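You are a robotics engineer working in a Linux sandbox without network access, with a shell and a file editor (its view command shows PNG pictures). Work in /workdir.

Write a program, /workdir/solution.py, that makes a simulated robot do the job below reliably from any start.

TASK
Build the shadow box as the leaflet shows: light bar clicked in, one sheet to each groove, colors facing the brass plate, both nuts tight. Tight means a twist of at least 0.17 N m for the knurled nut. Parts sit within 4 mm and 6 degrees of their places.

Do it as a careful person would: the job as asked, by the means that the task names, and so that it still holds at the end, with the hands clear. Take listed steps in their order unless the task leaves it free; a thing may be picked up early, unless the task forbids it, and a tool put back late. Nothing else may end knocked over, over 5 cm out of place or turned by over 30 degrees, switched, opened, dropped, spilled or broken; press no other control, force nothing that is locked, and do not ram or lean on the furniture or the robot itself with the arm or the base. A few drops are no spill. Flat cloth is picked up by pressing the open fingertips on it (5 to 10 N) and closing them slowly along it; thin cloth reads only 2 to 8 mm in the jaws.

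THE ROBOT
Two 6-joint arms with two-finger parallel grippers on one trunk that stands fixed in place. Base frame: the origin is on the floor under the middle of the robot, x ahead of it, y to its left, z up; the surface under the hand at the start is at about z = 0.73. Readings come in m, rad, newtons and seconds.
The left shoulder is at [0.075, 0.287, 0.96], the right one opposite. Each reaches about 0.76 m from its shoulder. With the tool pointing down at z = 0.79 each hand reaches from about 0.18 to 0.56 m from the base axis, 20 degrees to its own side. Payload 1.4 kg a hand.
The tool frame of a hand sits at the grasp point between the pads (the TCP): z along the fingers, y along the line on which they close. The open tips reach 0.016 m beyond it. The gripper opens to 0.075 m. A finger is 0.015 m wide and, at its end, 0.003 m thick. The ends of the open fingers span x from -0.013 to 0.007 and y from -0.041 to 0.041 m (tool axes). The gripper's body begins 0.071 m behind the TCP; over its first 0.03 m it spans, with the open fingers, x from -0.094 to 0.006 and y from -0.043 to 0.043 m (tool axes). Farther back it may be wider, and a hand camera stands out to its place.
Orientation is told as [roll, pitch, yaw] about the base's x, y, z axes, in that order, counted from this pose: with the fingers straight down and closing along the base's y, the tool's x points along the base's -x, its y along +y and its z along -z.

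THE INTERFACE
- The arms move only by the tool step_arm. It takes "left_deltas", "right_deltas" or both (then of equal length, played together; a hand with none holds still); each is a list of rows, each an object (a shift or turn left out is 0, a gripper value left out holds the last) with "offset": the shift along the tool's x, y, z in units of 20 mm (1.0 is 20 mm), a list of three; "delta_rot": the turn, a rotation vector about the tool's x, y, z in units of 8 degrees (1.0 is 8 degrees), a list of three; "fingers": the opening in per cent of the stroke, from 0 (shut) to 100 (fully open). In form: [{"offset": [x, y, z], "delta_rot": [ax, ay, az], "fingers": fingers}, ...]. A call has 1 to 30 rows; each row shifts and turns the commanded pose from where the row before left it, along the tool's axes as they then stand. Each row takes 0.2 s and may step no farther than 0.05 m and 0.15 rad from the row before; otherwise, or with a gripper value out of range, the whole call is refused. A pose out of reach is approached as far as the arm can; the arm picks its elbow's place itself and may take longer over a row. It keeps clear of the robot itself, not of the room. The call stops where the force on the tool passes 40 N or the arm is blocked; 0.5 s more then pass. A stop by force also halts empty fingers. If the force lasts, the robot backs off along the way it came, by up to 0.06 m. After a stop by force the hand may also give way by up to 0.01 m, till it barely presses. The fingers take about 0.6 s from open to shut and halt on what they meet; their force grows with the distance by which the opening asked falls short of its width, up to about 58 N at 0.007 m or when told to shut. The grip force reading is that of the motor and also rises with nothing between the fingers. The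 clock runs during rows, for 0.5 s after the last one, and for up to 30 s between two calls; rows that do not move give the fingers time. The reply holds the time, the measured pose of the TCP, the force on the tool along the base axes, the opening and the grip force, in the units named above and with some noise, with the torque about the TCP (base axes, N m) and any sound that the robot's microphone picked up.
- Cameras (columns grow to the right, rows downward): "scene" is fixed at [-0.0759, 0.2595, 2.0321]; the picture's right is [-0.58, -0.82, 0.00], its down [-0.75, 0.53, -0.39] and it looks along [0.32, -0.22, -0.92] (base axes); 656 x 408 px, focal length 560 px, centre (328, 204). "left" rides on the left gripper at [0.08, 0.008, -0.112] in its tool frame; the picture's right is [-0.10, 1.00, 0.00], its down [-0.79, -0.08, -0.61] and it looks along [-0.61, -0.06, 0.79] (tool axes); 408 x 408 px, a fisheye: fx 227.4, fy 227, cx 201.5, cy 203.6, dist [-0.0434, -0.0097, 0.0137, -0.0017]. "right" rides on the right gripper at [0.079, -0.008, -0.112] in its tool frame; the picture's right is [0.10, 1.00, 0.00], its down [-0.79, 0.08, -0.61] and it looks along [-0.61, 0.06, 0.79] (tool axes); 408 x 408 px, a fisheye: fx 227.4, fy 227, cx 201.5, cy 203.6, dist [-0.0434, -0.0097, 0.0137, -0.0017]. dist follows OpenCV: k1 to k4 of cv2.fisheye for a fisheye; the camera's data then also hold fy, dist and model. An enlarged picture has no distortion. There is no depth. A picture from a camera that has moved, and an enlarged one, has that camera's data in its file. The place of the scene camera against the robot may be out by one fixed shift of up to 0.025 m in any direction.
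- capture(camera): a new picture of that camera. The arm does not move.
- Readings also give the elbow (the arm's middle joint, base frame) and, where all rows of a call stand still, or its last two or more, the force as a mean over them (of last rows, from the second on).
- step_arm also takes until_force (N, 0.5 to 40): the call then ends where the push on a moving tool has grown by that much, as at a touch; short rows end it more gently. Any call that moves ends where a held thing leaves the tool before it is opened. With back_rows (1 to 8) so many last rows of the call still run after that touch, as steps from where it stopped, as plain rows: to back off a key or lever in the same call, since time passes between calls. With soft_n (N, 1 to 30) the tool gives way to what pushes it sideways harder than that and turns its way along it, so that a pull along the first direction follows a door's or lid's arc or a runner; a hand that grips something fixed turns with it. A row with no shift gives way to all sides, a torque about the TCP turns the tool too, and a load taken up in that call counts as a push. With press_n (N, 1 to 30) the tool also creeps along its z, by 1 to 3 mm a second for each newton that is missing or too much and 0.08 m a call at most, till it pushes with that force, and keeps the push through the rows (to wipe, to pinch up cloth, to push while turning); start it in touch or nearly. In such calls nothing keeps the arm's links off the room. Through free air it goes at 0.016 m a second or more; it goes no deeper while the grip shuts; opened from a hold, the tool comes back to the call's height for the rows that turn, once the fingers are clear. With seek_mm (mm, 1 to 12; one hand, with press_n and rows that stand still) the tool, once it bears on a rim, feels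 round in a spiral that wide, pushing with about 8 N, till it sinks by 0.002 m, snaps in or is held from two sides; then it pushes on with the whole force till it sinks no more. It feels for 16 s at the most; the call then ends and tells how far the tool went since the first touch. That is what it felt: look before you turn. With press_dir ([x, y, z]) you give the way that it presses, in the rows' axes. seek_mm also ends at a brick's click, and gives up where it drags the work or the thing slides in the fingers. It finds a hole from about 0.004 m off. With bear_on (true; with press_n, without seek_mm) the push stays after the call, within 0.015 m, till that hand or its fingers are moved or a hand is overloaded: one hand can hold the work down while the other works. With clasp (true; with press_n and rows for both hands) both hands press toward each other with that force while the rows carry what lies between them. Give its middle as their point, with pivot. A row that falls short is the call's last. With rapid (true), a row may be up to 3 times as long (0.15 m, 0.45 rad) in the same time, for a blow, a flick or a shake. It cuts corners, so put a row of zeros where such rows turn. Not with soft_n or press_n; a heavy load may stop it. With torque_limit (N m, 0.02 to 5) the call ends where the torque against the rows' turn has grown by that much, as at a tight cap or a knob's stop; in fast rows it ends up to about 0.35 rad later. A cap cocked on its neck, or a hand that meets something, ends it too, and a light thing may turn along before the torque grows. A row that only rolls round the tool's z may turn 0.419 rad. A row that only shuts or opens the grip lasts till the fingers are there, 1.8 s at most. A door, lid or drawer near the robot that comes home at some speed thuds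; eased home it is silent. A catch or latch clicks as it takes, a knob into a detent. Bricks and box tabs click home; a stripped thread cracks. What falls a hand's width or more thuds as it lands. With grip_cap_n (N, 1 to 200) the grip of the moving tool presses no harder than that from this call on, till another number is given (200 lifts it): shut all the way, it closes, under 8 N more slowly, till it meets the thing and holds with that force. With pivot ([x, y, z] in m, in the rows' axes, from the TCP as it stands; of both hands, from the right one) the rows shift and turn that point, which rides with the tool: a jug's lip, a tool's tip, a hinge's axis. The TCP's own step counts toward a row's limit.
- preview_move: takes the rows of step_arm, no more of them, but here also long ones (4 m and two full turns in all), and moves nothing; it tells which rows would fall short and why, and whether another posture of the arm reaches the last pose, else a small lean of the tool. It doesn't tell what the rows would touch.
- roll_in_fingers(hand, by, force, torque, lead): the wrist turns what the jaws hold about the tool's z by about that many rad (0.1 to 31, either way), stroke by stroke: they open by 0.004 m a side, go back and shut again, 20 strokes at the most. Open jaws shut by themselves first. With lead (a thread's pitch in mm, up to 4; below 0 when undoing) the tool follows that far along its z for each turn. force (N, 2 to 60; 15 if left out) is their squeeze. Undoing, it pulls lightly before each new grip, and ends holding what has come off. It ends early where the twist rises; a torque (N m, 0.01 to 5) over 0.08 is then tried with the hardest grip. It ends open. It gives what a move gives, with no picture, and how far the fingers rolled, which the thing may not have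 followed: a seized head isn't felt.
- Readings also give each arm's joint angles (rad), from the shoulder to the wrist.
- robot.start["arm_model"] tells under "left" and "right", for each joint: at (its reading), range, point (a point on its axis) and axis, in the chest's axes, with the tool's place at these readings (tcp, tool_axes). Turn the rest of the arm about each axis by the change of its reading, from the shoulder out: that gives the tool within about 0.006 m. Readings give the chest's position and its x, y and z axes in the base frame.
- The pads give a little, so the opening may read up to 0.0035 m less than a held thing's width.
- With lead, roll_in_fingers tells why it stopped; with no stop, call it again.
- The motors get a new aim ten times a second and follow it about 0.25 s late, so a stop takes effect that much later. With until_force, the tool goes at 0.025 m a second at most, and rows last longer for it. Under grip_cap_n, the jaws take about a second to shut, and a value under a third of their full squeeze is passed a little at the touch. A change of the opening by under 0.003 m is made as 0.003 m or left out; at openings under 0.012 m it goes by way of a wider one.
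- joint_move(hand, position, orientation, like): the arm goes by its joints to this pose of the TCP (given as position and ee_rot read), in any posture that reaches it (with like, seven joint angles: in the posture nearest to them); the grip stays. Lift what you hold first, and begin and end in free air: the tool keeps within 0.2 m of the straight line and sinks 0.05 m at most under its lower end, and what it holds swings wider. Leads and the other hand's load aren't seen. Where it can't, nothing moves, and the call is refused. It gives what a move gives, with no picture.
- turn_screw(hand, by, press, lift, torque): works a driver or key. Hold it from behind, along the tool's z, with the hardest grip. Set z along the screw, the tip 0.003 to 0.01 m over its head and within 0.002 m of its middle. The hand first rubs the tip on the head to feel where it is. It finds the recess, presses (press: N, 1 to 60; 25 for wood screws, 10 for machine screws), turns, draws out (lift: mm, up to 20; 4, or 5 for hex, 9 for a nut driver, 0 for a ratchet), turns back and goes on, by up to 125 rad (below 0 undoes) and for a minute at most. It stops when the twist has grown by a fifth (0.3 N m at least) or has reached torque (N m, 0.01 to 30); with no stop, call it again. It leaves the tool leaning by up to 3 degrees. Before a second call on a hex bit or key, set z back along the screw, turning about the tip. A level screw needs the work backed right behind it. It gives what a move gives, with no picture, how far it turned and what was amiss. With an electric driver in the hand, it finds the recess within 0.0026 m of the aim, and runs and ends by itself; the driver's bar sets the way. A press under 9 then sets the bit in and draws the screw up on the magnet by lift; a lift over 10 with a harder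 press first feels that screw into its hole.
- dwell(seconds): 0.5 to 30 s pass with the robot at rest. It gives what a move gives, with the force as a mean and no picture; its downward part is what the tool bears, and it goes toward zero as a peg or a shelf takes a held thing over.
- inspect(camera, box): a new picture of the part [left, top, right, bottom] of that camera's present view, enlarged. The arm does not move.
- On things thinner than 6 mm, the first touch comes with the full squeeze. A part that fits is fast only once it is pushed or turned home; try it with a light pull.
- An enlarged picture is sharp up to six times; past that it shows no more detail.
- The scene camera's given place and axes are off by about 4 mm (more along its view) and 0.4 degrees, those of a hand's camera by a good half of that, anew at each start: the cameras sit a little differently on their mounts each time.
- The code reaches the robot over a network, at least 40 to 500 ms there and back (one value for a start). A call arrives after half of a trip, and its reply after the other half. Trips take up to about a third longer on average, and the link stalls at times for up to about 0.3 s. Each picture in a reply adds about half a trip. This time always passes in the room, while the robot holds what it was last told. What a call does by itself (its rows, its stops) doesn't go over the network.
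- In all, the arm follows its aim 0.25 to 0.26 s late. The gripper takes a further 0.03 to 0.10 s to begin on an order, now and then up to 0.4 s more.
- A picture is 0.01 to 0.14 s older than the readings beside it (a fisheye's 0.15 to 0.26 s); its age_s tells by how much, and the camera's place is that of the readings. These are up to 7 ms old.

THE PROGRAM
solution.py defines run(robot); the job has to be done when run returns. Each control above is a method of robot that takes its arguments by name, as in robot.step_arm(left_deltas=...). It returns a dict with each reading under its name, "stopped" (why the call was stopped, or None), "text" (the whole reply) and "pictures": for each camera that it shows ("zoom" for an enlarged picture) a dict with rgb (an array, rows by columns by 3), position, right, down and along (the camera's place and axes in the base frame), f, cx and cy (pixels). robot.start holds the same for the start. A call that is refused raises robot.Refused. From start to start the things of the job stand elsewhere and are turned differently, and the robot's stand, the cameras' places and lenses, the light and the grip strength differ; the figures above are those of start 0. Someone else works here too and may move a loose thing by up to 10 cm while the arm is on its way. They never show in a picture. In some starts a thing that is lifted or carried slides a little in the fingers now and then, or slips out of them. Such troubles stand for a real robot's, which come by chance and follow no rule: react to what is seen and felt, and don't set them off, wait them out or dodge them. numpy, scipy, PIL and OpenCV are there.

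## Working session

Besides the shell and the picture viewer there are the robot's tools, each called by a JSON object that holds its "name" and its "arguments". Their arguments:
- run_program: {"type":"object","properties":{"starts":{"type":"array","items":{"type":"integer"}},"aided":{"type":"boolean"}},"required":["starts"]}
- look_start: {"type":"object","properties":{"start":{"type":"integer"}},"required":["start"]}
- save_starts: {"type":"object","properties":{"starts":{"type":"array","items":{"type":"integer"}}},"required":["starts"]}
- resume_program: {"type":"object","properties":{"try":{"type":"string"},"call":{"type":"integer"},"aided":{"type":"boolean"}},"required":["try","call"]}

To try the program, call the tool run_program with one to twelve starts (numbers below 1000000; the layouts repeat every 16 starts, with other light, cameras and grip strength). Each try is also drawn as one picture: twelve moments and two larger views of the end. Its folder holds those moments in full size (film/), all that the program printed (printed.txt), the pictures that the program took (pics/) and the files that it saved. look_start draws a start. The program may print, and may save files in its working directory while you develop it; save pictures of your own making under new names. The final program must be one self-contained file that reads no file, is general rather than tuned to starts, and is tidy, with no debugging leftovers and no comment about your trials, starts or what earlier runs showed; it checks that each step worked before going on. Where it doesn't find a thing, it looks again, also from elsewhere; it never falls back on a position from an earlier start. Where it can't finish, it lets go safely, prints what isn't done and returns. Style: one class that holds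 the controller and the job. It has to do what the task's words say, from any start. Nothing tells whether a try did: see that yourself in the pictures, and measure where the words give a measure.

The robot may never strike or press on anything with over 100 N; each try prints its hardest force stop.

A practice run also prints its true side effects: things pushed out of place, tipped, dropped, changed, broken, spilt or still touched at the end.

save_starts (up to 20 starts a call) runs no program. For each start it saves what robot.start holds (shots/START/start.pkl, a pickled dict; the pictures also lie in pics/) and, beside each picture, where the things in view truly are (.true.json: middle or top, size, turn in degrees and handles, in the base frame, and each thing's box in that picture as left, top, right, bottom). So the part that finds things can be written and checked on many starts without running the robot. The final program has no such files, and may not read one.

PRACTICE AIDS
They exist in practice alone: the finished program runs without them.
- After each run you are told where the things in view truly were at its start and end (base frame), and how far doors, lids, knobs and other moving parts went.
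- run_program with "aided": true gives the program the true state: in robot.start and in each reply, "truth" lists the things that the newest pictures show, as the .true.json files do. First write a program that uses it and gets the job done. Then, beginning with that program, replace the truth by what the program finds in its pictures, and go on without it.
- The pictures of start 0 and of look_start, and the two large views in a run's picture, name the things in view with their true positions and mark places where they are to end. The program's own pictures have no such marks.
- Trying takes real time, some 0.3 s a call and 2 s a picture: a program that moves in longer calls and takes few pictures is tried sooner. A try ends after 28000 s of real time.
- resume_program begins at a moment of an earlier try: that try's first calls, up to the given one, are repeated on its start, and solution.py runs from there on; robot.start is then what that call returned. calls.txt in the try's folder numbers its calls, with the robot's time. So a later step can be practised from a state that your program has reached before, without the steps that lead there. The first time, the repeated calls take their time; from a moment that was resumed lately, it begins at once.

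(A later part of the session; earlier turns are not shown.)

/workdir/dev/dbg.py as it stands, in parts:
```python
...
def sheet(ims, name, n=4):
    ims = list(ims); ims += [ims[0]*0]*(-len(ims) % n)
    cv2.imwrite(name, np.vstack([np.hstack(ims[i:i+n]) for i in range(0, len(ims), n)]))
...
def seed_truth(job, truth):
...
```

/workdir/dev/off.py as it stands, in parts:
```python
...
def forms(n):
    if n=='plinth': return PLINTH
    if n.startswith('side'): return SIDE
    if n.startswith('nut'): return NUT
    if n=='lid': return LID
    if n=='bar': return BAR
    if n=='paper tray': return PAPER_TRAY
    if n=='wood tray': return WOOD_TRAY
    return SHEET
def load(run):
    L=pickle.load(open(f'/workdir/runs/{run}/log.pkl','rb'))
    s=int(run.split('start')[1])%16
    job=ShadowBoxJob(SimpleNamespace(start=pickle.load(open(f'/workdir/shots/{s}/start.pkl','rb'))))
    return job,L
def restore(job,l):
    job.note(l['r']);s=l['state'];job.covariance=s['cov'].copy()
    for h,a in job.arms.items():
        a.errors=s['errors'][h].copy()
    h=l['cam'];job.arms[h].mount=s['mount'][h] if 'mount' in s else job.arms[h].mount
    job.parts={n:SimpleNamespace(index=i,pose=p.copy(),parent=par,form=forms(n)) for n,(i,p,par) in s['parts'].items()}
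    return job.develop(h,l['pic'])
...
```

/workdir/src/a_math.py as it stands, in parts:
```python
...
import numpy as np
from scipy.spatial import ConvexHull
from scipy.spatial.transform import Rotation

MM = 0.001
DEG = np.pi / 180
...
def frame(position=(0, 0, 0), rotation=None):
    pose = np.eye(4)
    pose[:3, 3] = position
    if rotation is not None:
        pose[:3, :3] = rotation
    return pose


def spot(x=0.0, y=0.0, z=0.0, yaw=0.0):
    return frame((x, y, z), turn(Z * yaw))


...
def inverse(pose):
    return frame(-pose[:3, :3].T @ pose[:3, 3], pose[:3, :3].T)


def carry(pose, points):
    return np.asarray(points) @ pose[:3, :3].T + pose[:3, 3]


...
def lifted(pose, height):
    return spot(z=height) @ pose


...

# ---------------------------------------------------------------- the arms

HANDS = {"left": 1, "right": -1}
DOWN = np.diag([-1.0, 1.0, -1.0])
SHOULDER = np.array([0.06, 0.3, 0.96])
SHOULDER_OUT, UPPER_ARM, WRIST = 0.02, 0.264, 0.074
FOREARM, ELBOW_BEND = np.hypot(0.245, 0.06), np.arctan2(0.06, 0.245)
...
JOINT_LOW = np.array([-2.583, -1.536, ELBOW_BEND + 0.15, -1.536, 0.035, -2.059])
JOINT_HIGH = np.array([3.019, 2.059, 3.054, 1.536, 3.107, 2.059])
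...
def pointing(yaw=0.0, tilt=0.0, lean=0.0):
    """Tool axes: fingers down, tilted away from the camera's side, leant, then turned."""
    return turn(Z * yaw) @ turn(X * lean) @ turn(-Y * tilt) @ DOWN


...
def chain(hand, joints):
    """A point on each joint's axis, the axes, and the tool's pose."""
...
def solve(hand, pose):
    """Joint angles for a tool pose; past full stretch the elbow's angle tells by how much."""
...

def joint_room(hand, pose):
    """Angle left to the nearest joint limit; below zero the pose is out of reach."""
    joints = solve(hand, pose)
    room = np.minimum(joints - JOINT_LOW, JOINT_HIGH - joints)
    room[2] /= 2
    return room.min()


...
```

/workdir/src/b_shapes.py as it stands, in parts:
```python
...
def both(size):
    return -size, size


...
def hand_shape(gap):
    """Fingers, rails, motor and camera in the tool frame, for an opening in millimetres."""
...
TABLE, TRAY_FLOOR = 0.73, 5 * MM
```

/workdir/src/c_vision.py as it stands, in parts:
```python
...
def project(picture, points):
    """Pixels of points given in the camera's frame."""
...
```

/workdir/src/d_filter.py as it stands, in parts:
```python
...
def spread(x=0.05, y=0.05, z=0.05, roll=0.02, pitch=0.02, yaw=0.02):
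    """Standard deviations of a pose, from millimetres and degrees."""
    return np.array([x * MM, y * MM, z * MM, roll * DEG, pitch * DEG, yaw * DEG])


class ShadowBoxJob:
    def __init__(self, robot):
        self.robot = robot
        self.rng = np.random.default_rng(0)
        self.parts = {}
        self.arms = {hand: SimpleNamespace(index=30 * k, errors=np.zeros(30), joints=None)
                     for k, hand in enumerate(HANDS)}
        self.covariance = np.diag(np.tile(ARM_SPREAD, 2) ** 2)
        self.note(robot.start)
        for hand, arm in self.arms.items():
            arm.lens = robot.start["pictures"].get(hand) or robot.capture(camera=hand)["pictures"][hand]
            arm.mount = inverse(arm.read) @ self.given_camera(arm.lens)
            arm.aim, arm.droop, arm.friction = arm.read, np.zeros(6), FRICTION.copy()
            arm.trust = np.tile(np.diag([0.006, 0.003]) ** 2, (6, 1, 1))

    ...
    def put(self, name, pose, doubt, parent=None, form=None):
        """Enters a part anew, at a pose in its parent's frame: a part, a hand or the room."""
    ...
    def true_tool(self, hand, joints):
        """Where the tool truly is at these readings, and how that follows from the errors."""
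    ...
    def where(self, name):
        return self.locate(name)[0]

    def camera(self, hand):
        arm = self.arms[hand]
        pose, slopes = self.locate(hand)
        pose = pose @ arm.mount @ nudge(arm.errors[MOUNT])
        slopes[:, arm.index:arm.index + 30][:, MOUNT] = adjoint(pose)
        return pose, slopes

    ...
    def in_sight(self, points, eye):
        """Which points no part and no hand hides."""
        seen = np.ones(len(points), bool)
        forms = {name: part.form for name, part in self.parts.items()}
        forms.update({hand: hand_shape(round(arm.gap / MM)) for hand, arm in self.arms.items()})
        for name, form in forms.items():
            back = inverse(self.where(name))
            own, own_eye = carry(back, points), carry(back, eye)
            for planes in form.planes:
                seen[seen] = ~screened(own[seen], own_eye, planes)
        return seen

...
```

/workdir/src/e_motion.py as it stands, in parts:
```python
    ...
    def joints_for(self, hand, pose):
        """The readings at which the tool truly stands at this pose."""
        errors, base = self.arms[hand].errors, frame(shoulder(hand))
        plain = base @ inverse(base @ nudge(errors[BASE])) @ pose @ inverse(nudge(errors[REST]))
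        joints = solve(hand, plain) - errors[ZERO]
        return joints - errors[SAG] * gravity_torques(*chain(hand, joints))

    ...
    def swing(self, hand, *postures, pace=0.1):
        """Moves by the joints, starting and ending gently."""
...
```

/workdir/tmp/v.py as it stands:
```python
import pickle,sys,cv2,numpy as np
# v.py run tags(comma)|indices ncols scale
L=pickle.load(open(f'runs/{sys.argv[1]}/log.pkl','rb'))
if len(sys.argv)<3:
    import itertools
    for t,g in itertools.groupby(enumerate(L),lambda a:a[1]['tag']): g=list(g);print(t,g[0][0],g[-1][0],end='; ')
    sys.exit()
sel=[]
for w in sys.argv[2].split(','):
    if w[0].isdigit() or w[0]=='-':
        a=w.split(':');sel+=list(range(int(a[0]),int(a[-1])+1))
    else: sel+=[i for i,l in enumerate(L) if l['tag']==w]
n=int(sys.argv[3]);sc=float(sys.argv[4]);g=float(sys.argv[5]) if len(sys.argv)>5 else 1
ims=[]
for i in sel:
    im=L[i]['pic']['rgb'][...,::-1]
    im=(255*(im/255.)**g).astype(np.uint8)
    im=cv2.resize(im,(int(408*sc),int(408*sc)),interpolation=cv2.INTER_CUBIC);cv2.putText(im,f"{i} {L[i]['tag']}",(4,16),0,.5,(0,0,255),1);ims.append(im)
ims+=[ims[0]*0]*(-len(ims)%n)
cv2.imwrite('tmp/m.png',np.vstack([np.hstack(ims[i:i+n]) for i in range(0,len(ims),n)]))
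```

```bash
cd /workdir; ls runs; cat runs/011_start0/log.txt; python3 tmp/v.py 011_start0; python3 tmp/v.py 011_start0 0:14 5 0.8; cat tmp/tab.py; python3 tmp/tab.py
```

```text
002_start14
003_start14
004_start14
005_start14
006_start14
007_start14
008_start14
009_start14
010_start14
011_start0
011_start1
011_start2
011_start3
011_start4
011_start5
011_start6
011_start7
['stopped', 'text', '0.70 times; it has an f, cx and cy of its own', 'truth', 'pictures'] 0.70 times; it has an f, cx and cy of its own
survey 0 11; leaflet 12 12; fingers 13 14; import json,pickle,numpy as np
for i in range(16):
    th={}
    for c in ['scene','left','right']:
        for t in json.load(open(f'/workdir/shots/{i}/pics/000_{c}.true.json'))['things']:
            th[(t['name'],tuple(t['centre']))]=t
    g=lambda n:[t for k,t in th.items() if k[0]==n]
    s=pickle.load(open(f'shots/{i}/start.pkl','rb'))
    f=lambda t:f"({t['centre'][0]:.3f},{t['centre'][1]:.3f},{t['yaw']:.0f})"
    def loc(t,tr):
        a=np.radians(tr['yaw']+90);d=np.array(t['centre'][:2])-tr['centre'][:2]
        return '(%.0f,%.0f,%.0f)'%(1e3*(np.cos(a)*d[0]+np.sin(a)*d[1]),1e3*(-np.sin(a)*d[0]+np.cos(a)*d[1]),t['yaw']-tr['yaw'])
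    P=g('paper-cut tray')[0];W=g('woodwork tray')[0]
    print(i,'plinth',f(g('shadow box plinth')[0]),'P',f(P),'W',f(W),'z',P['foot_top_z'][0],'L',s['left_position'],'R',s['right_position'],s['chest position'])
    print('    ',' '.join(t['name'].split()[0]+loc(t,P) for k,t in sorted(th.items()) if 'paper-cut' in k[0] and 'tray' not in k[0] or 'side' in k[0]))
    print('    ',' '.join(t['name'].split()[-1]+loc(t,W) for k,t in sorted(th.items()) if k[0] in('back board','front pane','light bar','knurled nut','shadow box lid')))
0 plinth (0.324,-0.066,-170) P (0.310,0.240,-90) W (0.305,-0.327,-92) z 0.73 L [0.261, 0.0784, 1.0109] R [0.308, -0.3003, 1.0104] [0.0, 0.0001, 0.96]
     cat(126,38,0) fir(64,38,0) grooved(-75,-95,0) grooved(75,-95,0) moon(-61,38,0) rabbit(2,38,0) squirrel(-122,38,0)
     board(128,-1,0) pane(80,-0,0) nut(25,-101,180) nut(24,101,180) bar(24,-0,0) lid(-83,0,0)
1 plinth (0.403,-0.030,25) P (0.402,0.308,-87) W (0.410,-0.300,-90) z 0.73 L [0.2547, 0.4792, 0.9861] R [0.3164, -0.1096, 0.9563] [-0.0, -0.0001, 0.96]
     cat(126,38,0) fir(64,38,0) grooved(-75,-95,0) grooved(75,-95,0) moon(-61,38,0) rabbit(2,38,0) squirrel(-122,37,0)
     board(127,0,0) pane(77,0,0) nut(24,-101,180) nut(63,114,-51) bar(24,0,0) lid(-83,0,0)
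2 plinth (0.332,-0.071,-37) P (0.360,0.240,-90) W (0.355,-0.355,-89) z 0.73 L [0.3258, 0.0788, 0.9567] R [0.3963, -0.2998, 0.9555] [0.0001, -0.0001, 0.96]
     cat(126,38,0) fir(64,38,0) grooved(-75,-95,0) grooved(75,-95,0) moon(-61,38,0) rabbit(2,38,0) squirrel(-122,38,0)
     board(126,-0,0) pane(76,-0,0) nut(20,99,49) nut(87,114,195) bar(24,-0,0) lid(-83,0,0)
3 plinth (0.367,-0.042,25) P (0.410,0.240,-90) W (0.410,-0.350,-90) z 0.73 L [0.3222, 0.0887, 0.9569] R [0.3079, -0.1264, 0.9565] [-0.0001, 0.0001, 0.9599]
     cat(126,38,0) fir(64,38,0) grooved(-75,-95,0) grooved(75,-95,0) moon(-61,38,0) rabbit(2,38,0) squirrel(-122,38,0)
     board(129,0,0) pane(79,0,0) nut(24,-101,180) nut(93,114,-7) bar(24,0,0) lid(-83,0,0)
4 plinth (0.405,0.001,42) P (0.460,0.290,-90) W (0.460,-0.300,-90) z 0.73 L [0.3519, 0.1712, 0.9563] R [0.3025, -0.1323, 0.9804] [-0.0001, 0.0, 0.96]
     cat(126,38,0) fir(64,38,0) grooved(-75,-95,0) grooved(75,-95,0) moon(-61,38,0) rabbit(2,38,0) squirrel(-122,38,0)
     board(126,0,0) pane(76,0,0) nut(24,-101,180) nut(39,114,-15) bar(24,0,0) lid(-83,0,0)
5 plinth (0.320,-0.131,-32) P (0.360,0.190,-90) W (0.360,-0.400,-90) z 0.73 L [0.2716, 0.0369, 0.957] R [0.3962, -0.301, 0.9555] [0.0, -0.0, 0.9601]
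     cat(126,38,0) fir(64,38,0) grooved(-75,-95,0) grooved(75,-95,0) moon(-61,38,0) rabbit(2,38,0) squirrel(-122,38,0)
     board(126,0,0) pane(76,0,0) nut(15,-114,104) nut(24,101,180) bar(24,0,0) lid(-83,0,0)
6 plinth (0.401,0.011,-28) P (0.410,0.290,-90) W (0.407,-0.302,-89) z 0.73 L [0.3057, 0.1341, 0.9789] R [0.2744, -0.4489, 1.0143] [0.0002, 0.0001, 0.9602]
     cat(126,38,0) fir(64,38,0) grooved(-75,-95,0) grooved(75,-95,0) moon(-61,38,0) rabbit(2,38,0) squirrel(-122,38,0)
     board(130,1,0) pane(80,1,0) nut(24,-101,180) nut(64,108,-52) bar(24,-0,0) lid(-83,-1,0)
7 plinth (0.451,-0.071,87) P (0.399,0.213,-86) W (0.410,-0.400,-90) z 0.73 L [0.3257, 0.0793, 0.9567] R [0.2431, -0.4848, 0.9781] [-0.0001, 0.0001, 0.96]
     cat(127,37,0) fir(65,38,0) grooved(-75,-95,0) grooved(76,-96,0) moon(-61,37,0) rabbit(3,38,0) squirrel(-122,38,0)
     board(129,0,0) pane(79,0,0) nut(54,101,94) nut(119,107,114) bar(24,0,0) lid(-83,0,0)
8 plinth (0.328,-0.025,76) P (0.353,0.258,-89) W (0.360,-0.350,-90) z 0.73 L [0.3559, 0.1704, 0.9564] R [0.3981, -0.2995, 0.955] [-0.0001, -0.0001, 0.9601]
     cat(127,38,0) fir(65,38,0) grooved(-75,-95,0) grooved(75,-95,0) moon(-60,38,0) rabbit(3,38,0) squirrel(-121,38,0)
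     board(129,0,0) pane(79,0,0) nut(24,101,180) nut(95,-106,145) bar(24,0,0) lid(-83,0,0)
9 plinth (0.303,0.010,-6) P (0.310,0.290,-90) W (0.305,-0.288,-90) z 0.73 L [0.3015, 0.1412, 0.9879] R [0.3051, -0.3005, 0.9856] [-0.0, 0.0, 0.9601]
     cat(126,38,0) fir(64,38,0) grooved(-75,-95,0) grooved(75,-95,0) moon(-61,38,0) rabbit(2,38,0) squirrel(-122,38,0)
     board(130,-1,0) pane(80,0,0) nut(23,-101,180) nut(126,-114,73) bar(10,23,177) lid(-83,1,0)
10 plinth (0.480,-0.045,77) P (0.460,0.240,-90) W (0.460,-0.350,-90) z 0.73 L [0.3365, 0.5131, 0.9575] R [0.3075, -0.1286, 1.0039] [-0.0, 0.0, 0.9601]
     cat(126,38,0) fir(64,38,0) grooved(-75,-95,0) grooved(75,-95,0) moon(-61,38,0) rabbit(2,38,0) squirrel(-122,38,0)
     board(129,0,0) pane(79,0,0) nut(24,-101,180) nut(99,108,60) bar(24,0,0) lid(-83,0,0)
11 plinth (0.460,0.080,-168) P (0.455,0.352,-90) W (0.460,-0.250,-90) z 0.73 L [0.2807, 0.1784, 1.0228] R [0.2859, -0.4214, 0.9531] [-0.0001, -0.0001, 0.9602]
     cat(126,39,0) fir(64,39,0) grooved(-74,-95,0) grooved(76,-94,0) moon(-60,38,0) rabbit(2,38,0) squirrel(-122,38,0)
     board(129,0,0) pane(79,0,0) nut(7,105,247) nut(53,-105,180) bar(24,0,0) lid(-83,0,0)
12 plinth (0.488,-0.068,166) P (0.510,0.240,-90) W (0.510,-0.350,-90) z 0.73 L [0.2724, 0.4513, 0.9987] R [0.2547, -0.4749, 0.9748] [-0.0001, 0.0001, 0.9601]
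     cat(126,38,0) fir(64,38,0) grooved(-75,-95,0) grooved(75,-95,0) moon(-61,38,0) rabbit(2,38,0) squirrel(-122,38,0)
     board(129,0,0) pane(79,0,0) nut(24,101,180) nut(98,-105,216) bar(24,0,0) lid(-83,0,0)
13 plinth (0.424,-0.090,-104) P (0.410,0.190,-90) W (0.410,-0.400,-90) z 0.73 L [0.3276, 0.078, 0.956] R [0.3166, -0.2351, 0.9557] [0.0001, 0.0001, 0.96]
     cat(126,38,0) fir(64,38,0) grooved(-75,-95,0) grooved(75,-95,0) moon(-61,38,0) rabbit(2,38,0) squirrel(-122,38,0)
     board(129,0,0) pane(79,0,0) nut(20,111,170) nut(46,-89,207) bar(24,0,0) lid(-83,0,0)
14 plinth (0.379,-0.006,175) P (0.357,0.285,-89) W (0.354,-0.289,-90) z 0.73 L [0.3349, 0.2085, 0.9765] R [0.306, -0.3005, 0.9764] [0.0001, 0.0001, 0.9599]
     cat(127,39,0) fir(65,38,0) grooved(-75,-95,0) grooved(75,-94,0) moon(-60,38,0) rabbit(3,38,0) squirrel(-121,37,0)
     board(129,0,0) pane(79,0,0) nut(24,-101,180) nut(76,111,235) bar(24,0,0) lid(-83,0,0)
15 plinth (0.366,-0.026,-83) P (0.360,0.290,-90) W (0.354,-0.297,-89) z 0.73 L [0.3095, 0.1302, 0.956] R [0.3923, -0.2977, 0.9551] [-0.0, 0.0001, 0.9599]
     cat(126,38,0) fir(64,38,0) grooved(-75,-95,0) grooved(75,-95,0) moon(-61,38,0) rabbit(2,38,0) squirrel(-122,38,0)
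     board(130,-0,0) pane(80,-0,0) nut(24,-101,180) nut(43,102,94) bar(24,-0,0) lid(-83,0,0)
```

View /workdir/tmp/m.png

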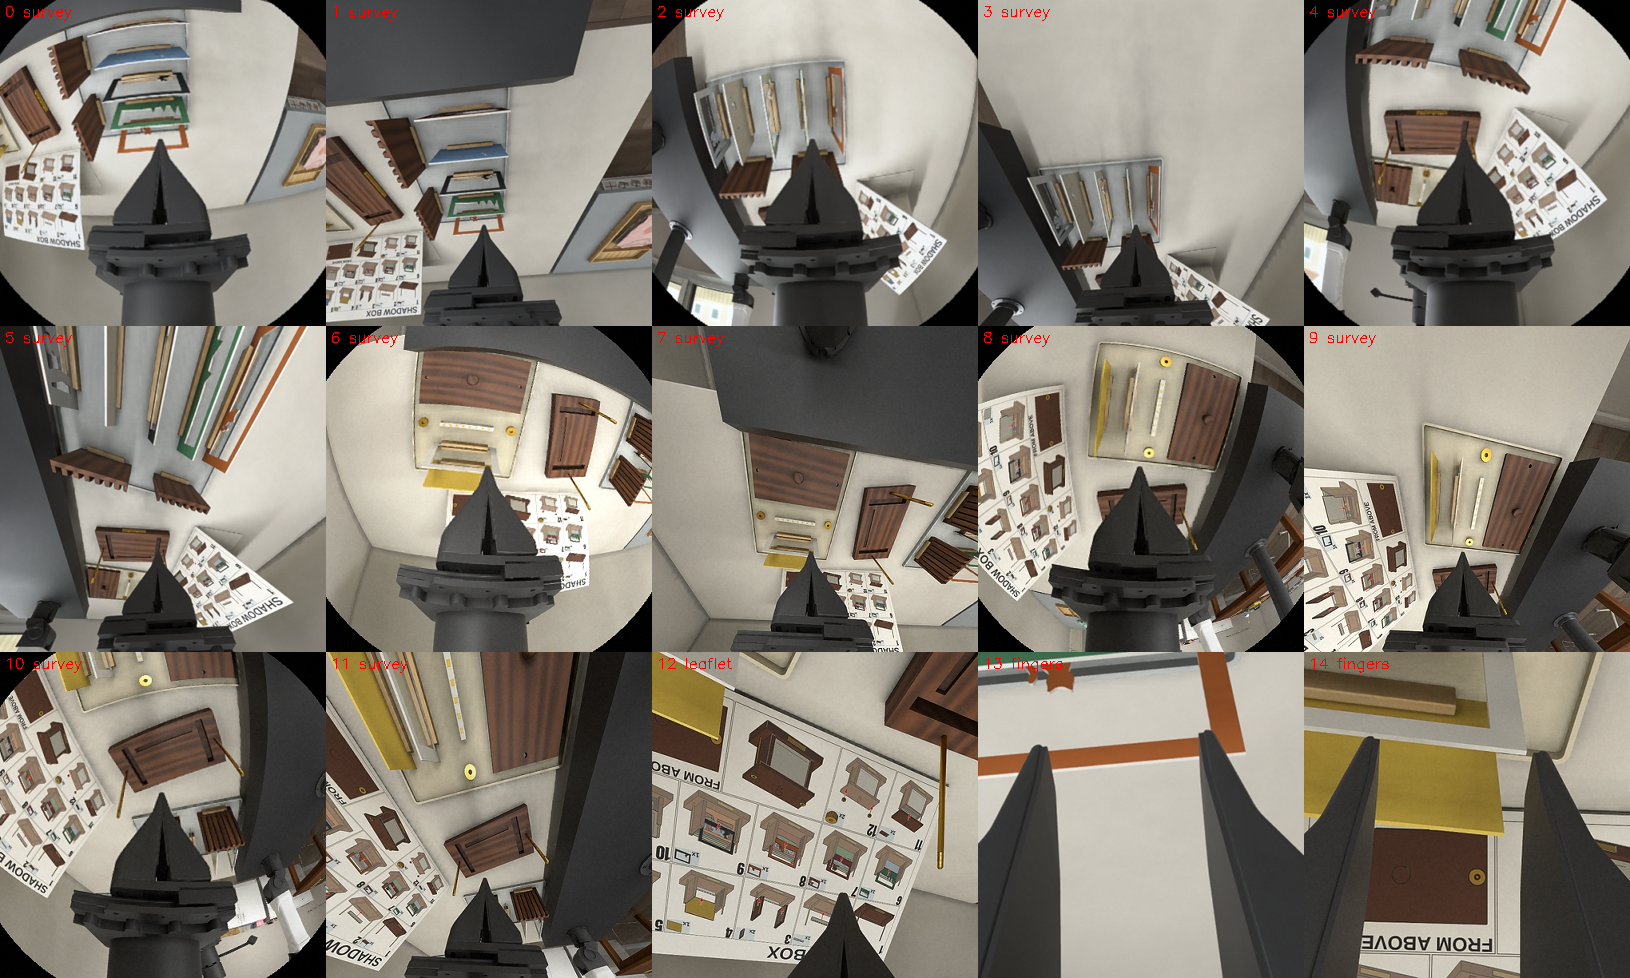

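View /workdir/start0/pics/000_scene.png

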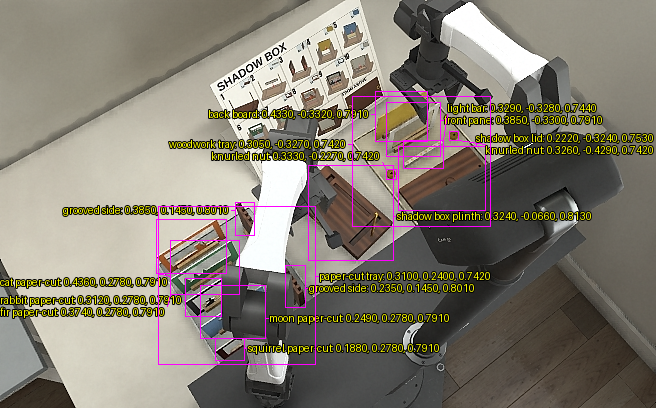

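```bash
cd /workdir; cat > tmp/lf.py <<'E'
import pickle,cv2,numpy as np
ims=[]
for s in range(8):
    L=pickle.load(open(f'runs/011_start{s}/log.pkl','rb'))
    l=[l for l in L if l['tag']=='leaflet'][0]
    im=l['pic']['rgb'][::-1,::-1,::-1]; print(im.shape)
    ims.append(cv2.resize(im,(480,480),interpolation=cv2.INTER_CUBIC))
cv2.imwrite('tmp/m.png',np.vstack([np.hstack(ims[:4]),np.hstack(ims[4:])]))
E
python3 tmp/lf.py; cat runs/011_start*/log.txt | grep -v stopped
```

```text
(408, 408, 3)
(408, 408, 3)
(408, 408, 3)
(408, 408, 3)
(408, 408, 3)
(408, 408, 3)
(408, 408, 3)
(408, 408, 3)
```

View /workdir/tmp/m.png

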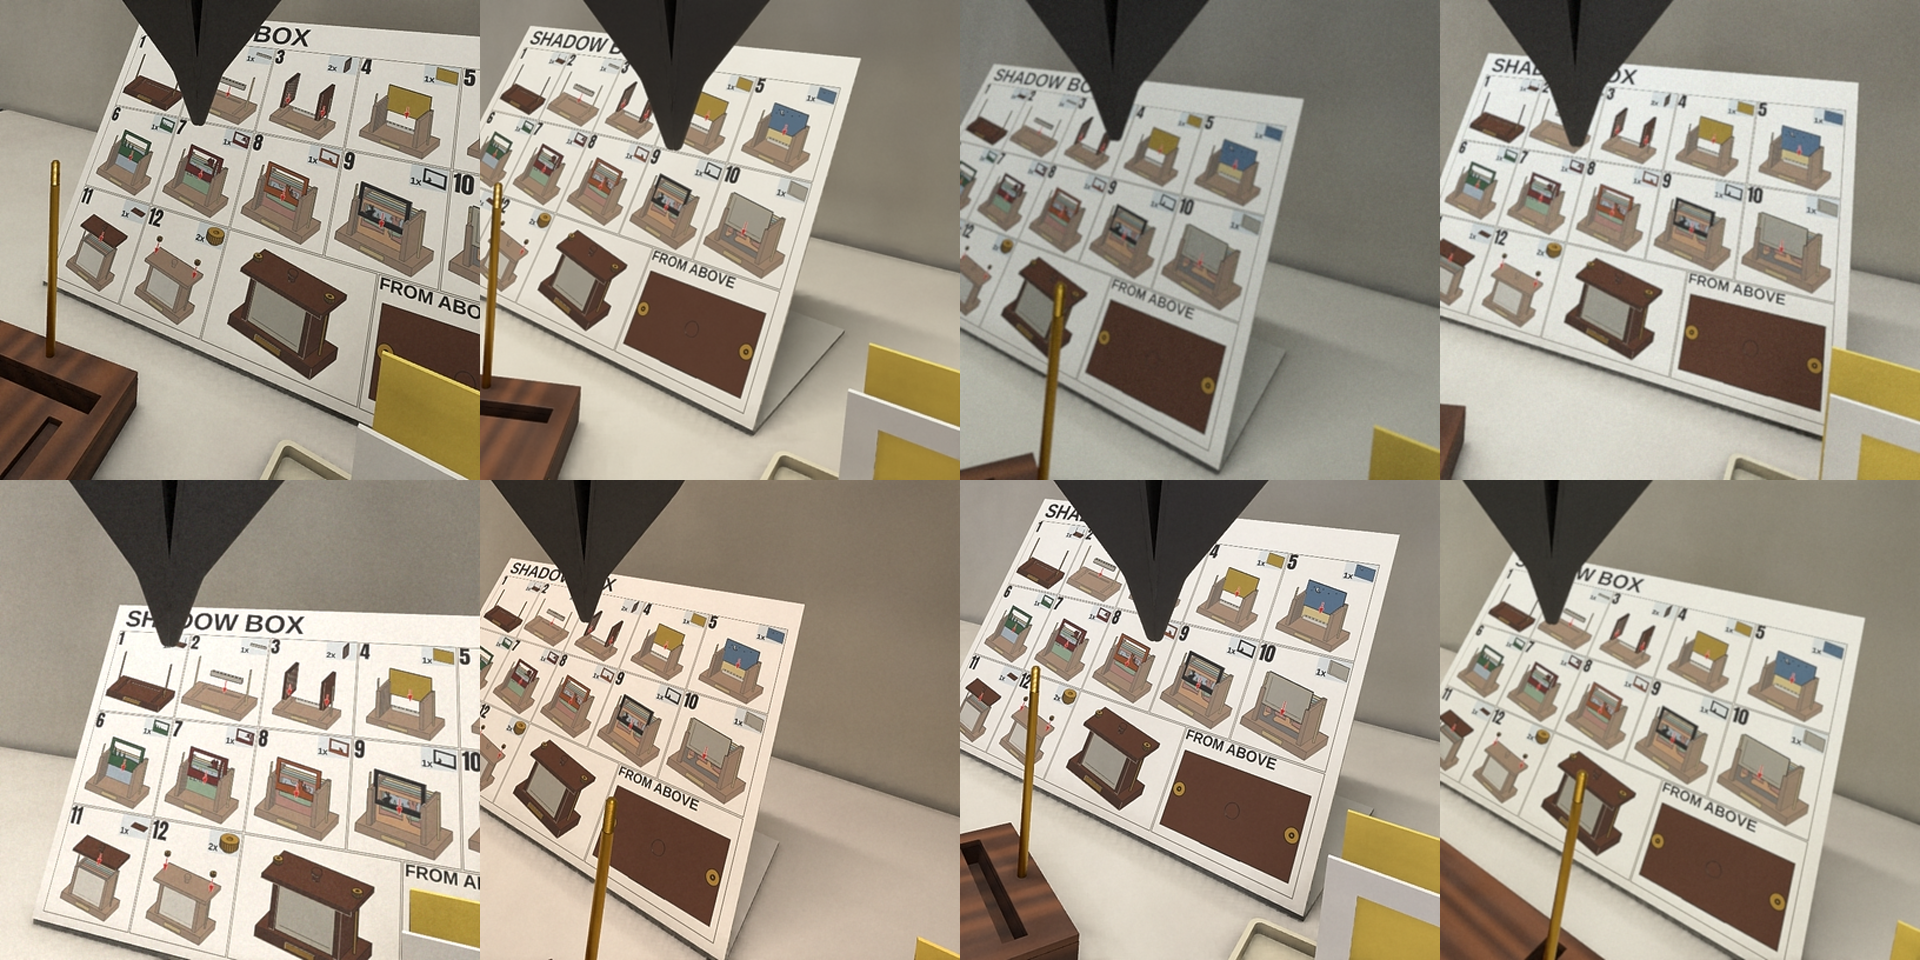

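```bash
cd /workdir; cat > src/f_plan.py <<'E'

    # ------------------------------------------------------------ keeping clear

    def things(self):
        """The shapes of both hands and of all parts."""
        forms = {hand: hand_shape(round(arm.gap / MM)) for hand, arm in self.arms.items()}
        forms.update({name: part.form for name, part in self.parts.items() if part.form})
        return forms

    def load(self, hand):
        return [name for name, part in self.parts.items() if part.parent == hand]

    def gauge(self, hand, gap=None, ignore=(), laden=True):
        """A function that tells how much room the arm has, beyond its doubt, at some readings."""
        other, load = OTHER[hand], self.load(hand)
        links = arm_points(other, self.arms[other].joints)
        fixed = np.vstack([self.furniture, np.stack([links - 0.05, links + 0.05], axis=1)])
        world = [(np.eye(4), fixed)]
        for name, form in self.things().items():
            if name not in (hand, *load, *ignore):
                world.append((inverse(self.where(name)), form.boxes + np.c_[both(0.02 * (name == other))].T))
        body = [hand_shape(round((self.arms[hand].gap if gap is None else gap) / MM)).skin]
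        body += [carry(self.parts[name].pose, self.parts[name].form.skin) for name in load if laden]
        body = np.vstack(body)
        margins = np.r_[0.5 * MM + 0.04 * np.linalg.norm(body - TIP, axis=1), np.full(len(links), 0.045)]

        def clearance(joints):
            points = np.vstack([carry(self.true_tool(hand, joints)[0], body), arm_points(hand, joints)])
            least = 0.03
            for back, boxes in world:
                own = carry(back, points)
                near = outside(own, boxes[:, 0].min(0), boxes[:, 1].max(0)) < margins + least
                if near.any():
                    gaps = outside(own[near, None], boxes[:, 0], boxes[:, 1]).min(1)
                    least = min(least, (gaps - margins[near]).min())
            return least
        return clearance

    def best_pose(self, hand, options, gap=None, ignore=()):
        """Of options (cost, poses to be reached), the number of the one with the most room."""
        clearance = self.gauge(hand, gap, ignore, laden=False)
        postures = [[self.joints_for(hand, pose) for pose in poses] for _, poses in options]
        costs = [cost + np.exp(-min(map(joint_room, joints)) / (4 * DEG))
                 for (cost, _), joints in zip(options, postures)]
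        best, least = None, np.inf
        for number in np.argsort(costs):
            cost = costs[number]
            for joints in postures[number]:
                if cost < least:
                    cost += np.exp(-clearance(joints) / (2 * MM))
            if cost < least:
                best, least = number, cost
        return best, least

    def route(self, hand, goal):
        """Postures that lead to the goal through free air, from a lazily checked road map."""
        start, clearance = self.arms[hand].joints, self.gauge(hand)
        ends = [(chain(hand, joints)[2], clearance(joints)) for joints in (start, goal)]

        def free(joints):
            tool = chain(hand, joints)[2]
            needs = [room + 0.15 * np.linalg.norm(tool[:3, 3] - pose[:3, 3]) for pose, room in ends]
            return clearance(joints) > min(12 * MM, *needs) - 1.5 * MM

        nodes = [start, goal]
        for count in (0, 30, 150):
            for share in self.rng.uniform(-0.3, 1.3, count).clip(0, 1):
                pose = chain(hand, start + share * (goal - start))[2]
                pose[:3, 3] += self.rng.normal((0, 0, 0.05), 0.04) * self.rng.uniform(0.3, 1.5)
                joints = solve(hand, pose).clip(JOINT_LOW + 0.05, JOINT_HIGH - 0.05)
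                if free(joints):
                    nodes.append(joints)
            lengths = np.linalg.norm(np.array(nodes)[:, None] - nodes, axis=2) + 0.05
            checked = set()
            for _ in range(100):
                before = dijkstra(lengths, indices=1, return_predecessors=True)[1]
                if before[0] < 0:
                    break
                way = [0]
                while way[-1] != 1:
                    way.append(before[way[-1]])
                for a, b in set(zip(way, way[1:])) - checked:
                    steps = np.linspace(nodes[a], nodes[b], int(lengths[a, b] / 0.035) + 2)
                    if not all(map(free, self.rng.permutation(steps))):
                        lengths[a, b] = lengths[b, a] = 0
                        break
                    checked.add((a, b))
                else:
                    return [nodes[k] for k in way[1:]]
        raise Setback(f"the {hand} arm finds no free way")

    def travel(self, hand, pose):
        goal = self.joints_for(hand, pose).clip(JOINT_LOW + 0.02, JOINT_HIGH - 0.02)
        self.swing(hand, *self.route(hand, goal))

    def park(self, hand):
        side = HANDS[hand]
        self.travel(hand, frame((0.21, 0.44 * side, 1.02), pointing(40 * DEG * side, 10 * DEG)))
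E
python3 - <<'E'
import re
p='/workdir/src/a_math.py';s=open(p).read()
s=s.replace('from scipy.spatial import ConvexHull\n','from scipy.sparse.csgraph import dijkstra\nfrom scipy.spatial import ConvexHull\n')
s=s.replace('''HANDS = {"left": 1, "right": -1}
''','''HANDS = {"left": 1, "right": -1}
OTHER = {"left": "right", "right": "left"}
TIP = np.array([0.0, 0.0, 0.016])
''')
s=s.replace('''def joint_room(hand, pose):
    """Angle left to the nearest joint limit; below zero the pose is out of reach."""
    joints = solve(hand, pose)
''','''def arm_points(hand, joints):
    points = chain(hand, joints)[0]
    return np.linspace(points[1:4], points[2:5], 6)[1:].reshape(-1, 3)


def joint_room(joints):
    """Angle left to the nearest joint limit; below zero the posture is out of reach."""
''')
s=s.replace('''

# ---------------------------------------------------------------- the arms
''','''

def outside(points, low, high):
    """Distance from a box, below zero within it."""
    gaps = np.maximum(low - points, points - high)
    return np.sqrt((gaps.clip(0) ** 2).sum(-1)) + gaps.max(-1).clip(None, 0)


# ---------------------------------------------------------------- the arms
''')
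open(p,'w').write(s)
p='/workdir/src/d_filter.py';s=open(p).read()
s=s.replace('''        forms = {name: part.form for name, part in self.parts.items()}
        forms.update({hand: hand_shape(round(arm.gap / MM)) for hand, arm in self.arms.items()})
        for name, form in forms.items():
''','''        for name, form in self.things().items():
''')
s=s.replace('''class ShadowBoxJob:
''','''class Setback(Exception):
    """A step has not worked."""


class ShadowBoxJob:
''')
s=s.replace('''        self.parts = {}
''','''        self.parts = {}
        self.furniture = np.array([[(-1, -2, 0), (2, 2, TABLE)], [(-0.3, -0.41, 0.84), (0.16, 0.41, 0.893)]])
''')
open(p,'w').write(s)
E
cat > tmp/feas.py <<'E'
import sys;sys.path.insert(0,'dev')
from off import *
def truth(s):
    th={}
    for c in ['scene','left','right']:
        for t in json.load(open(f'/workdir/shots/{s}/pics/000_{c}.true.json'))['things']: th[(t['name'],tuple(t['centre']))]=t
    return list(th.values())
def world(s):
    j=ShadowBoxJob(SimpleNamespace(start=pickle.load(open(f'/workdir/shots/{s}/start.pkl','rb'))))
    seed_truth(j,truth(s))
    for h,sd in HANDS.items(): j.arms[h].joints=solve(h,frame((0.21, 0.44 * sd, 1.02), pointing(40 * DEG * sd, 10 * DEG)))
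    return j
def pin(tip,yaw,tilt,lean=0): return frame(np.array(tip)*MM,pointing(yaw*DEG,tilt*DEG,lean*DEG))@frame(-TIP)
def rep(j,hand,name,params,stations,gap,pref=lambda p:0,ign=()):
    opts=[(pref(p),[s@pin(*p) for s in stations]) for p in params]
    t=time.time();k,c=j.best_pose(hand,opts,gap,ignore=[name,*ign]);cl=j.gauge(hand,gap,[name,*ign])
    qs=[j.joints_for(hand,p) for p in opts[k][1]]
    return '%s %s c%.2f room %s cl %s'%(name,params[k],c,[round(joint_room(q)/DEG) for q in qs],[round(cl(q)/MM) for q in qs])
if __name__=='__main__':
  for s in map(int,sys.argv[1:]):
    j=world(s);tx=(j.where('paper tray')[0,3]+j.where('wood tray')[0,3])/2;my=(j.where('paper tray')[1,3]+j.where('wood tray')[1,3])/2
    PL=spot(max(.27,tx-.11),my,TABLE,-np.pi/2);j.put('plinth',PL,spread());print('---',s,PL[:2,3])
    j.put('side0',PL@spot(-.07825,0,.008),spread());j.put('side1',PL@spot(.07825,0,.008,np.pi),spread())
    for k,n in enumerate('back moon fir squirrel cat rabbit front'.split()):
        hand='right' if n in('back','front') else 'left'
        G=PL@spot(0,(3-k)*.014,.0255);W=j.where(n)
        params=[((x,0,100),0 if hand=='right' else 180,t,l) for x in(-30,-15,0,15,30) for t in(0,10,15,20,25,30,35,40) for l in (0,)]
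        params=[(a,180 if hand=='right' else 0,c,d) for a,b,c,d in params]
        print(rep(j,hand,n,params,[W,lifted(W,.03),lifted(G,.122),G],.007,lambda p:abs(p[0][0])*.002))
        j.put(n,G,spread())
E
python3 tmp/feas.py 0 14 5 11 12
```

```text
--- 0 [ 0.27 -0.04]
back ((0, 0, 100), 180, 20, 0) c0.00 room [21, 21, 22, 32] cl [30, 30, 30, 30]
moon ((0, 0, 100), 0, 30, 0) c0.28 room [16, 17, 31, 34] cl [30, 30, 30, 3]
fir ((0, 0, 100), 0, 25, 0) c0.27 room [25, 25, 28, 36] cl [30, 30, 30, 3]
squirrel ((0, 0, 100), 0, 15, 0) c6.45 room [10, 13, 16, 36] cl [-4, 11, 30, 3]
cat ((0, 0, 100), 0, 25, 0) c0.27 room [25, 25, 30, 33] cl [30, 30, 30, 3]
rabbit ((0, 0, 100), 0, 25, 0) c0.27 room [22, 24, 31, 32] cl [30, 30, 30, 3]
front ((0, 0, 100), 180, 15, 0) c0.27 room [24, 24, 21, 27] cl [30, 30, 30, 3]
--- 14 [ 0.27 -0.  ]
back ((0, 0, 100), 180, 25, 0) c0.01 room [24, 21, 27, 34] cl [30, 30, 30, 30]
moon ((0, 0, 100), 0, 20, 0) c0.28 room [18, 18, 22, 35] cl [30, 30, 30, 3]
fir ((0, 0, 100), 0, 20, 0) c0.27 room [21, 21, 23, 34] cl [30, 30, 30, 3]
squirrel ((0, 0, 100), 0, 20, 0) c0.29 room [15, 15, 24, 33] cl [26, 30, 30, 3]
cat ((0, 0, 100), 0, 20, 0) c0.27 room [22, 20, 25, 31] cl [30, 30, 30, 3]
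rabbit ((0, 0, 100), 0, 20, 0) c0.27 room [20, 20, 26, 30] cl [30, 30, 30, 3]
front ((0, 0, 100), 180, 20, 0) c0.27 room [26, 26, 26, 29] cl [30, 30, 30, 3]
--- 5 [ 0.27 -0.11]
back ((0, 0, 100), 180, 10, 0) c0.03 room [16, 16, 14, 31] cl [30, 30, 30, 30]
moon ((0, 0, 100), 0, 30, 0) c0.27 room [20, 22, 23, 35] cl [30, 30, 30, 3]
fir ((0, 0, 100), 0, 35, 0) c0.27 room [29, 29, 29, 37] cl [30, 30, 30, 3]
squirrel ((0, 0, 100), 0, 20, 0) c0.29 room [14, 17, 16, 31] cl [29, 30, 30, 3]
cat ((0, 0, 100), 0, 30, 0) c0.27 room [30, 25, 28, 38] cl [30, 30, 30, 3]
rabbit ((0, 0, 100), 0, 30, 0) c0.27 room [27, 29, 29, 36] cl [30, 30, 30, 3]
front ((0, 0, 100), 180, 10, 0) c0.29 room [15, 15, 16, 24] cl [30, 30, 30, 3]
--- 11 [0.35 0.05]
back ((-30, 0, 100), 180, 35, 0) c6.67 room [-6, -8, 18, 30] cl [26, 28, 30, 18]
moon ((0, 0, 100), 0, 15, 0) c0.32 room [12, 12, 11, 35] cl [30, 30, 30, 3]
fir ((0, 0, 100), 0, 15, 0) c0.35 room [16, 10, 13, 37] cl [30, 30, 30, 3]
squirrel ((0, 0, 100), 0, 10, 0) c0.35 room [12, 12, 10, 36] cl [30, 30, 30, 3]
cat ((30, 0, 100), 0, 0, 0) c8.58 room [-5, -8, -3, 25] cl [30, 30, 30, 3]
rabbit ((0, 0, 100), 0, 15, 0) c0.29 room [14, 14, 17, 35] cl [30, 30, 30, 3]
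front ((0, 0, 100), 180, 25, 0) c0.30 room [18, 13, 26, 38] cl [30, 30, 30, 3]
--- 12 [ 0.4  -0.05]
back ((30, 0, 100), 180, 0, 0) c180.82 room [-18, -20, -21, 19] cl [5, 22, 30, 30]
moon ((0, 0, 100), 0, 35, 0) c0.30 room [20, 20, 14, 27] cl [30, 30, 30, 3]
fir ((30, 0, 100), 0, 30, 0) c5.74 room [4, -7, 2, 22] cl [30, 30, 30, 3]
squirrel ((0, 0, 100), 0, 35, 0) c0.28 room [18, 18, 20, 32] cl [30, 30, 30, 3]
cat ((30, 0, 100), 0, 25, 0) c115.98 room [-17, -19, 4, 23] cl [23, 24, 30, 3]
rabbit ((0, 0, 100), 0, 30, 0) c0.28 room [22, 16, 20, 33] cl [30, 30, 30, 3]
front ((0, 0, 100), 180, 0, 0) c12.19 room [-6, -10, -1, 27] cl [30, 30, 30, 3]
```

```bash
cd /workdir; ls runs/011_start0 runs/011_start0/pics | head -30; head -12 runs/011_start0/calls.txt | cut -c1-250; wc -l runs/011_start0/calls.txt; python3 - <<'E'
import pickle
L=pickle.load(open('runs/011_start0/log.pkl','rb'));print(L[0]['r'].keys())
s=pickle.load(open('shots/0/start.pkl','rb'));print(s.keys(),s['text'][:1500], s['pictures']['scene'].keys())
E
du -sh runs; df -h /workdir | tail -1
```

```text
runs/011_start0:
calls.txt
film
film.png
log.pkl
log.txt
pics
printed.txt
solution.py

runs/011_start0/pics:
000_left.json
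000_left.png
000_right.json
000_right.png
000_scene.json
000_scene.png
008_left.json
008_left.png
009_zoom.json
009_zoom.png
013_left.json
013_left.png
014_zoom.json
014_zoom.png
017_left.json
017_left.png
018_zoom.json
018_zoom.png
024_right.json
1 1.2 s step_arm
2 2.6 s step_arm
3 6.0 s step_arm
4 7.8 s step_arm
5 9.4 s step_arm
6 10.2 s step_arm
7 10.3 s capture
8 10.4 s inspect
9 14.5 s step_arm
10 15.3 s step_arm
11 15.4 s capture
12 15.5 s inspect
41 runs/011_start0/calls.txt
dict_keys(['stopped', 't', 'left_position', 'left_ee_rot', 'left_force', 'left_mean force', 'left_torque', 'left_finger_gap', 'left_grip_force', 'left_joint angles', 'left_elbow', 'right_position', 'right_ee_rot', 'right_force', 'right_mean force', 'right_torque', 'right_finger_gap', 'right_grip_force', 'right_joint angles', 'right_elbow', "left joints allow a turn about the tool's z of", 'chest position', 'chest axes', 'truth'])
dict_keys(['stopped', 'text', 't', 'left_position', 'left_ee_rot', 'left_force', 'left_torque', 'left_finger_gap', 'left_grip_force', 'left_joint angles', 'left_elbow', 'right_position', 'right_ee_rot', 'right_force', 'right_torque', 'right_finger_gap', 'right_grip_force', 'right_joint angles', 'right_elbow', 'chest position', 'chest axes', 'pictures', 'arm_model']) t: 0.0
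left_position: [0.261, 0.0784, 1.0109]
left_ee_rot: [-0.005, 0.0, -0.003]
left_force: [-0.3, -0.3, 0.1]
left_torque: [-0.06, -0.01, 0.0]
left_finger_gap: 0.075
left_grip_force: 0.0
left_joint angles: [0.735, 0.229, 0.0, 1.447, 1.463, 1.567, 0.73]
left_elbow: [0.1189, 0.2469, 1.2171]
right_position: [0.308, -0.3003, 1.0104]
right_ee_rot: [-0.01, -0.019, 0.016]
right_force: [0.8, -0.6, 0.3]
right_torque: [0.0, -0.02, -0.02]
right_finger_gap: 0.075
right_grip_force: 0.0
right_joint angles: [0.007, 0.065, 0.0, 1.635, 1.422, 1.581, -0.009]
right_elbow: [0.0972, -0.3002, 1.2228]
chest position: [0.0, 0.0001, 0.96]
chest axes: [[1.0, 0.0, 0.0], [0.0, 1.0, 0.0], [0.0, 0.0, 1.0]] dict_keys(['position', 'right', 'down', 'along', 'f', 'cx', 'cy', 'age_s', 'rgb'])
348M	runs
/dev/vda        252G  1.8G   80G   3% /
```

```bash
cd /workdir; cat > tmp/fing.py <<'E'
import sys;sys.path.insert(0,'dev')
from off import *
ims=[]
for s in range(4):
    job,L=load(f'011_start{s}')
    for l in L[-2:]:
        p=restore(job,l);h=l['cam'];g=job.arms[h].gap
        im=cv2.resize((255*(p['rgb'][...,::-1]/255.)**.5).astype(np.uint8),None,fx=1.2,fy=1.2)
        T=inverse(job.camera(h)[0])@job.where(h)
        for sg in(-1,1):
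            for z in range(-30,17,2):
                px=project(p,carry(T,[7*MM,sg*g/2,z*MM]))*1.2;cv2.circle(im,(int(px[0]),int(px[1])),1,(0,0,255),-1)
            for y in(1,2,3):
                px=project(p,carry(T,[7*MM,sg*(g/2+y*MM),16*MM]))*1.2;cv2.circle(im,(int(px[0]),int(px[1])),1,(0,255,0),-1)
        ims.append(im);print(g)
sheet(ims,'tmp/m.png',4)
E
python3 tmp/fing.py
```

```text
0.03
0.03
0.03
0.03
0.03
0.03
0.03
0.03
```

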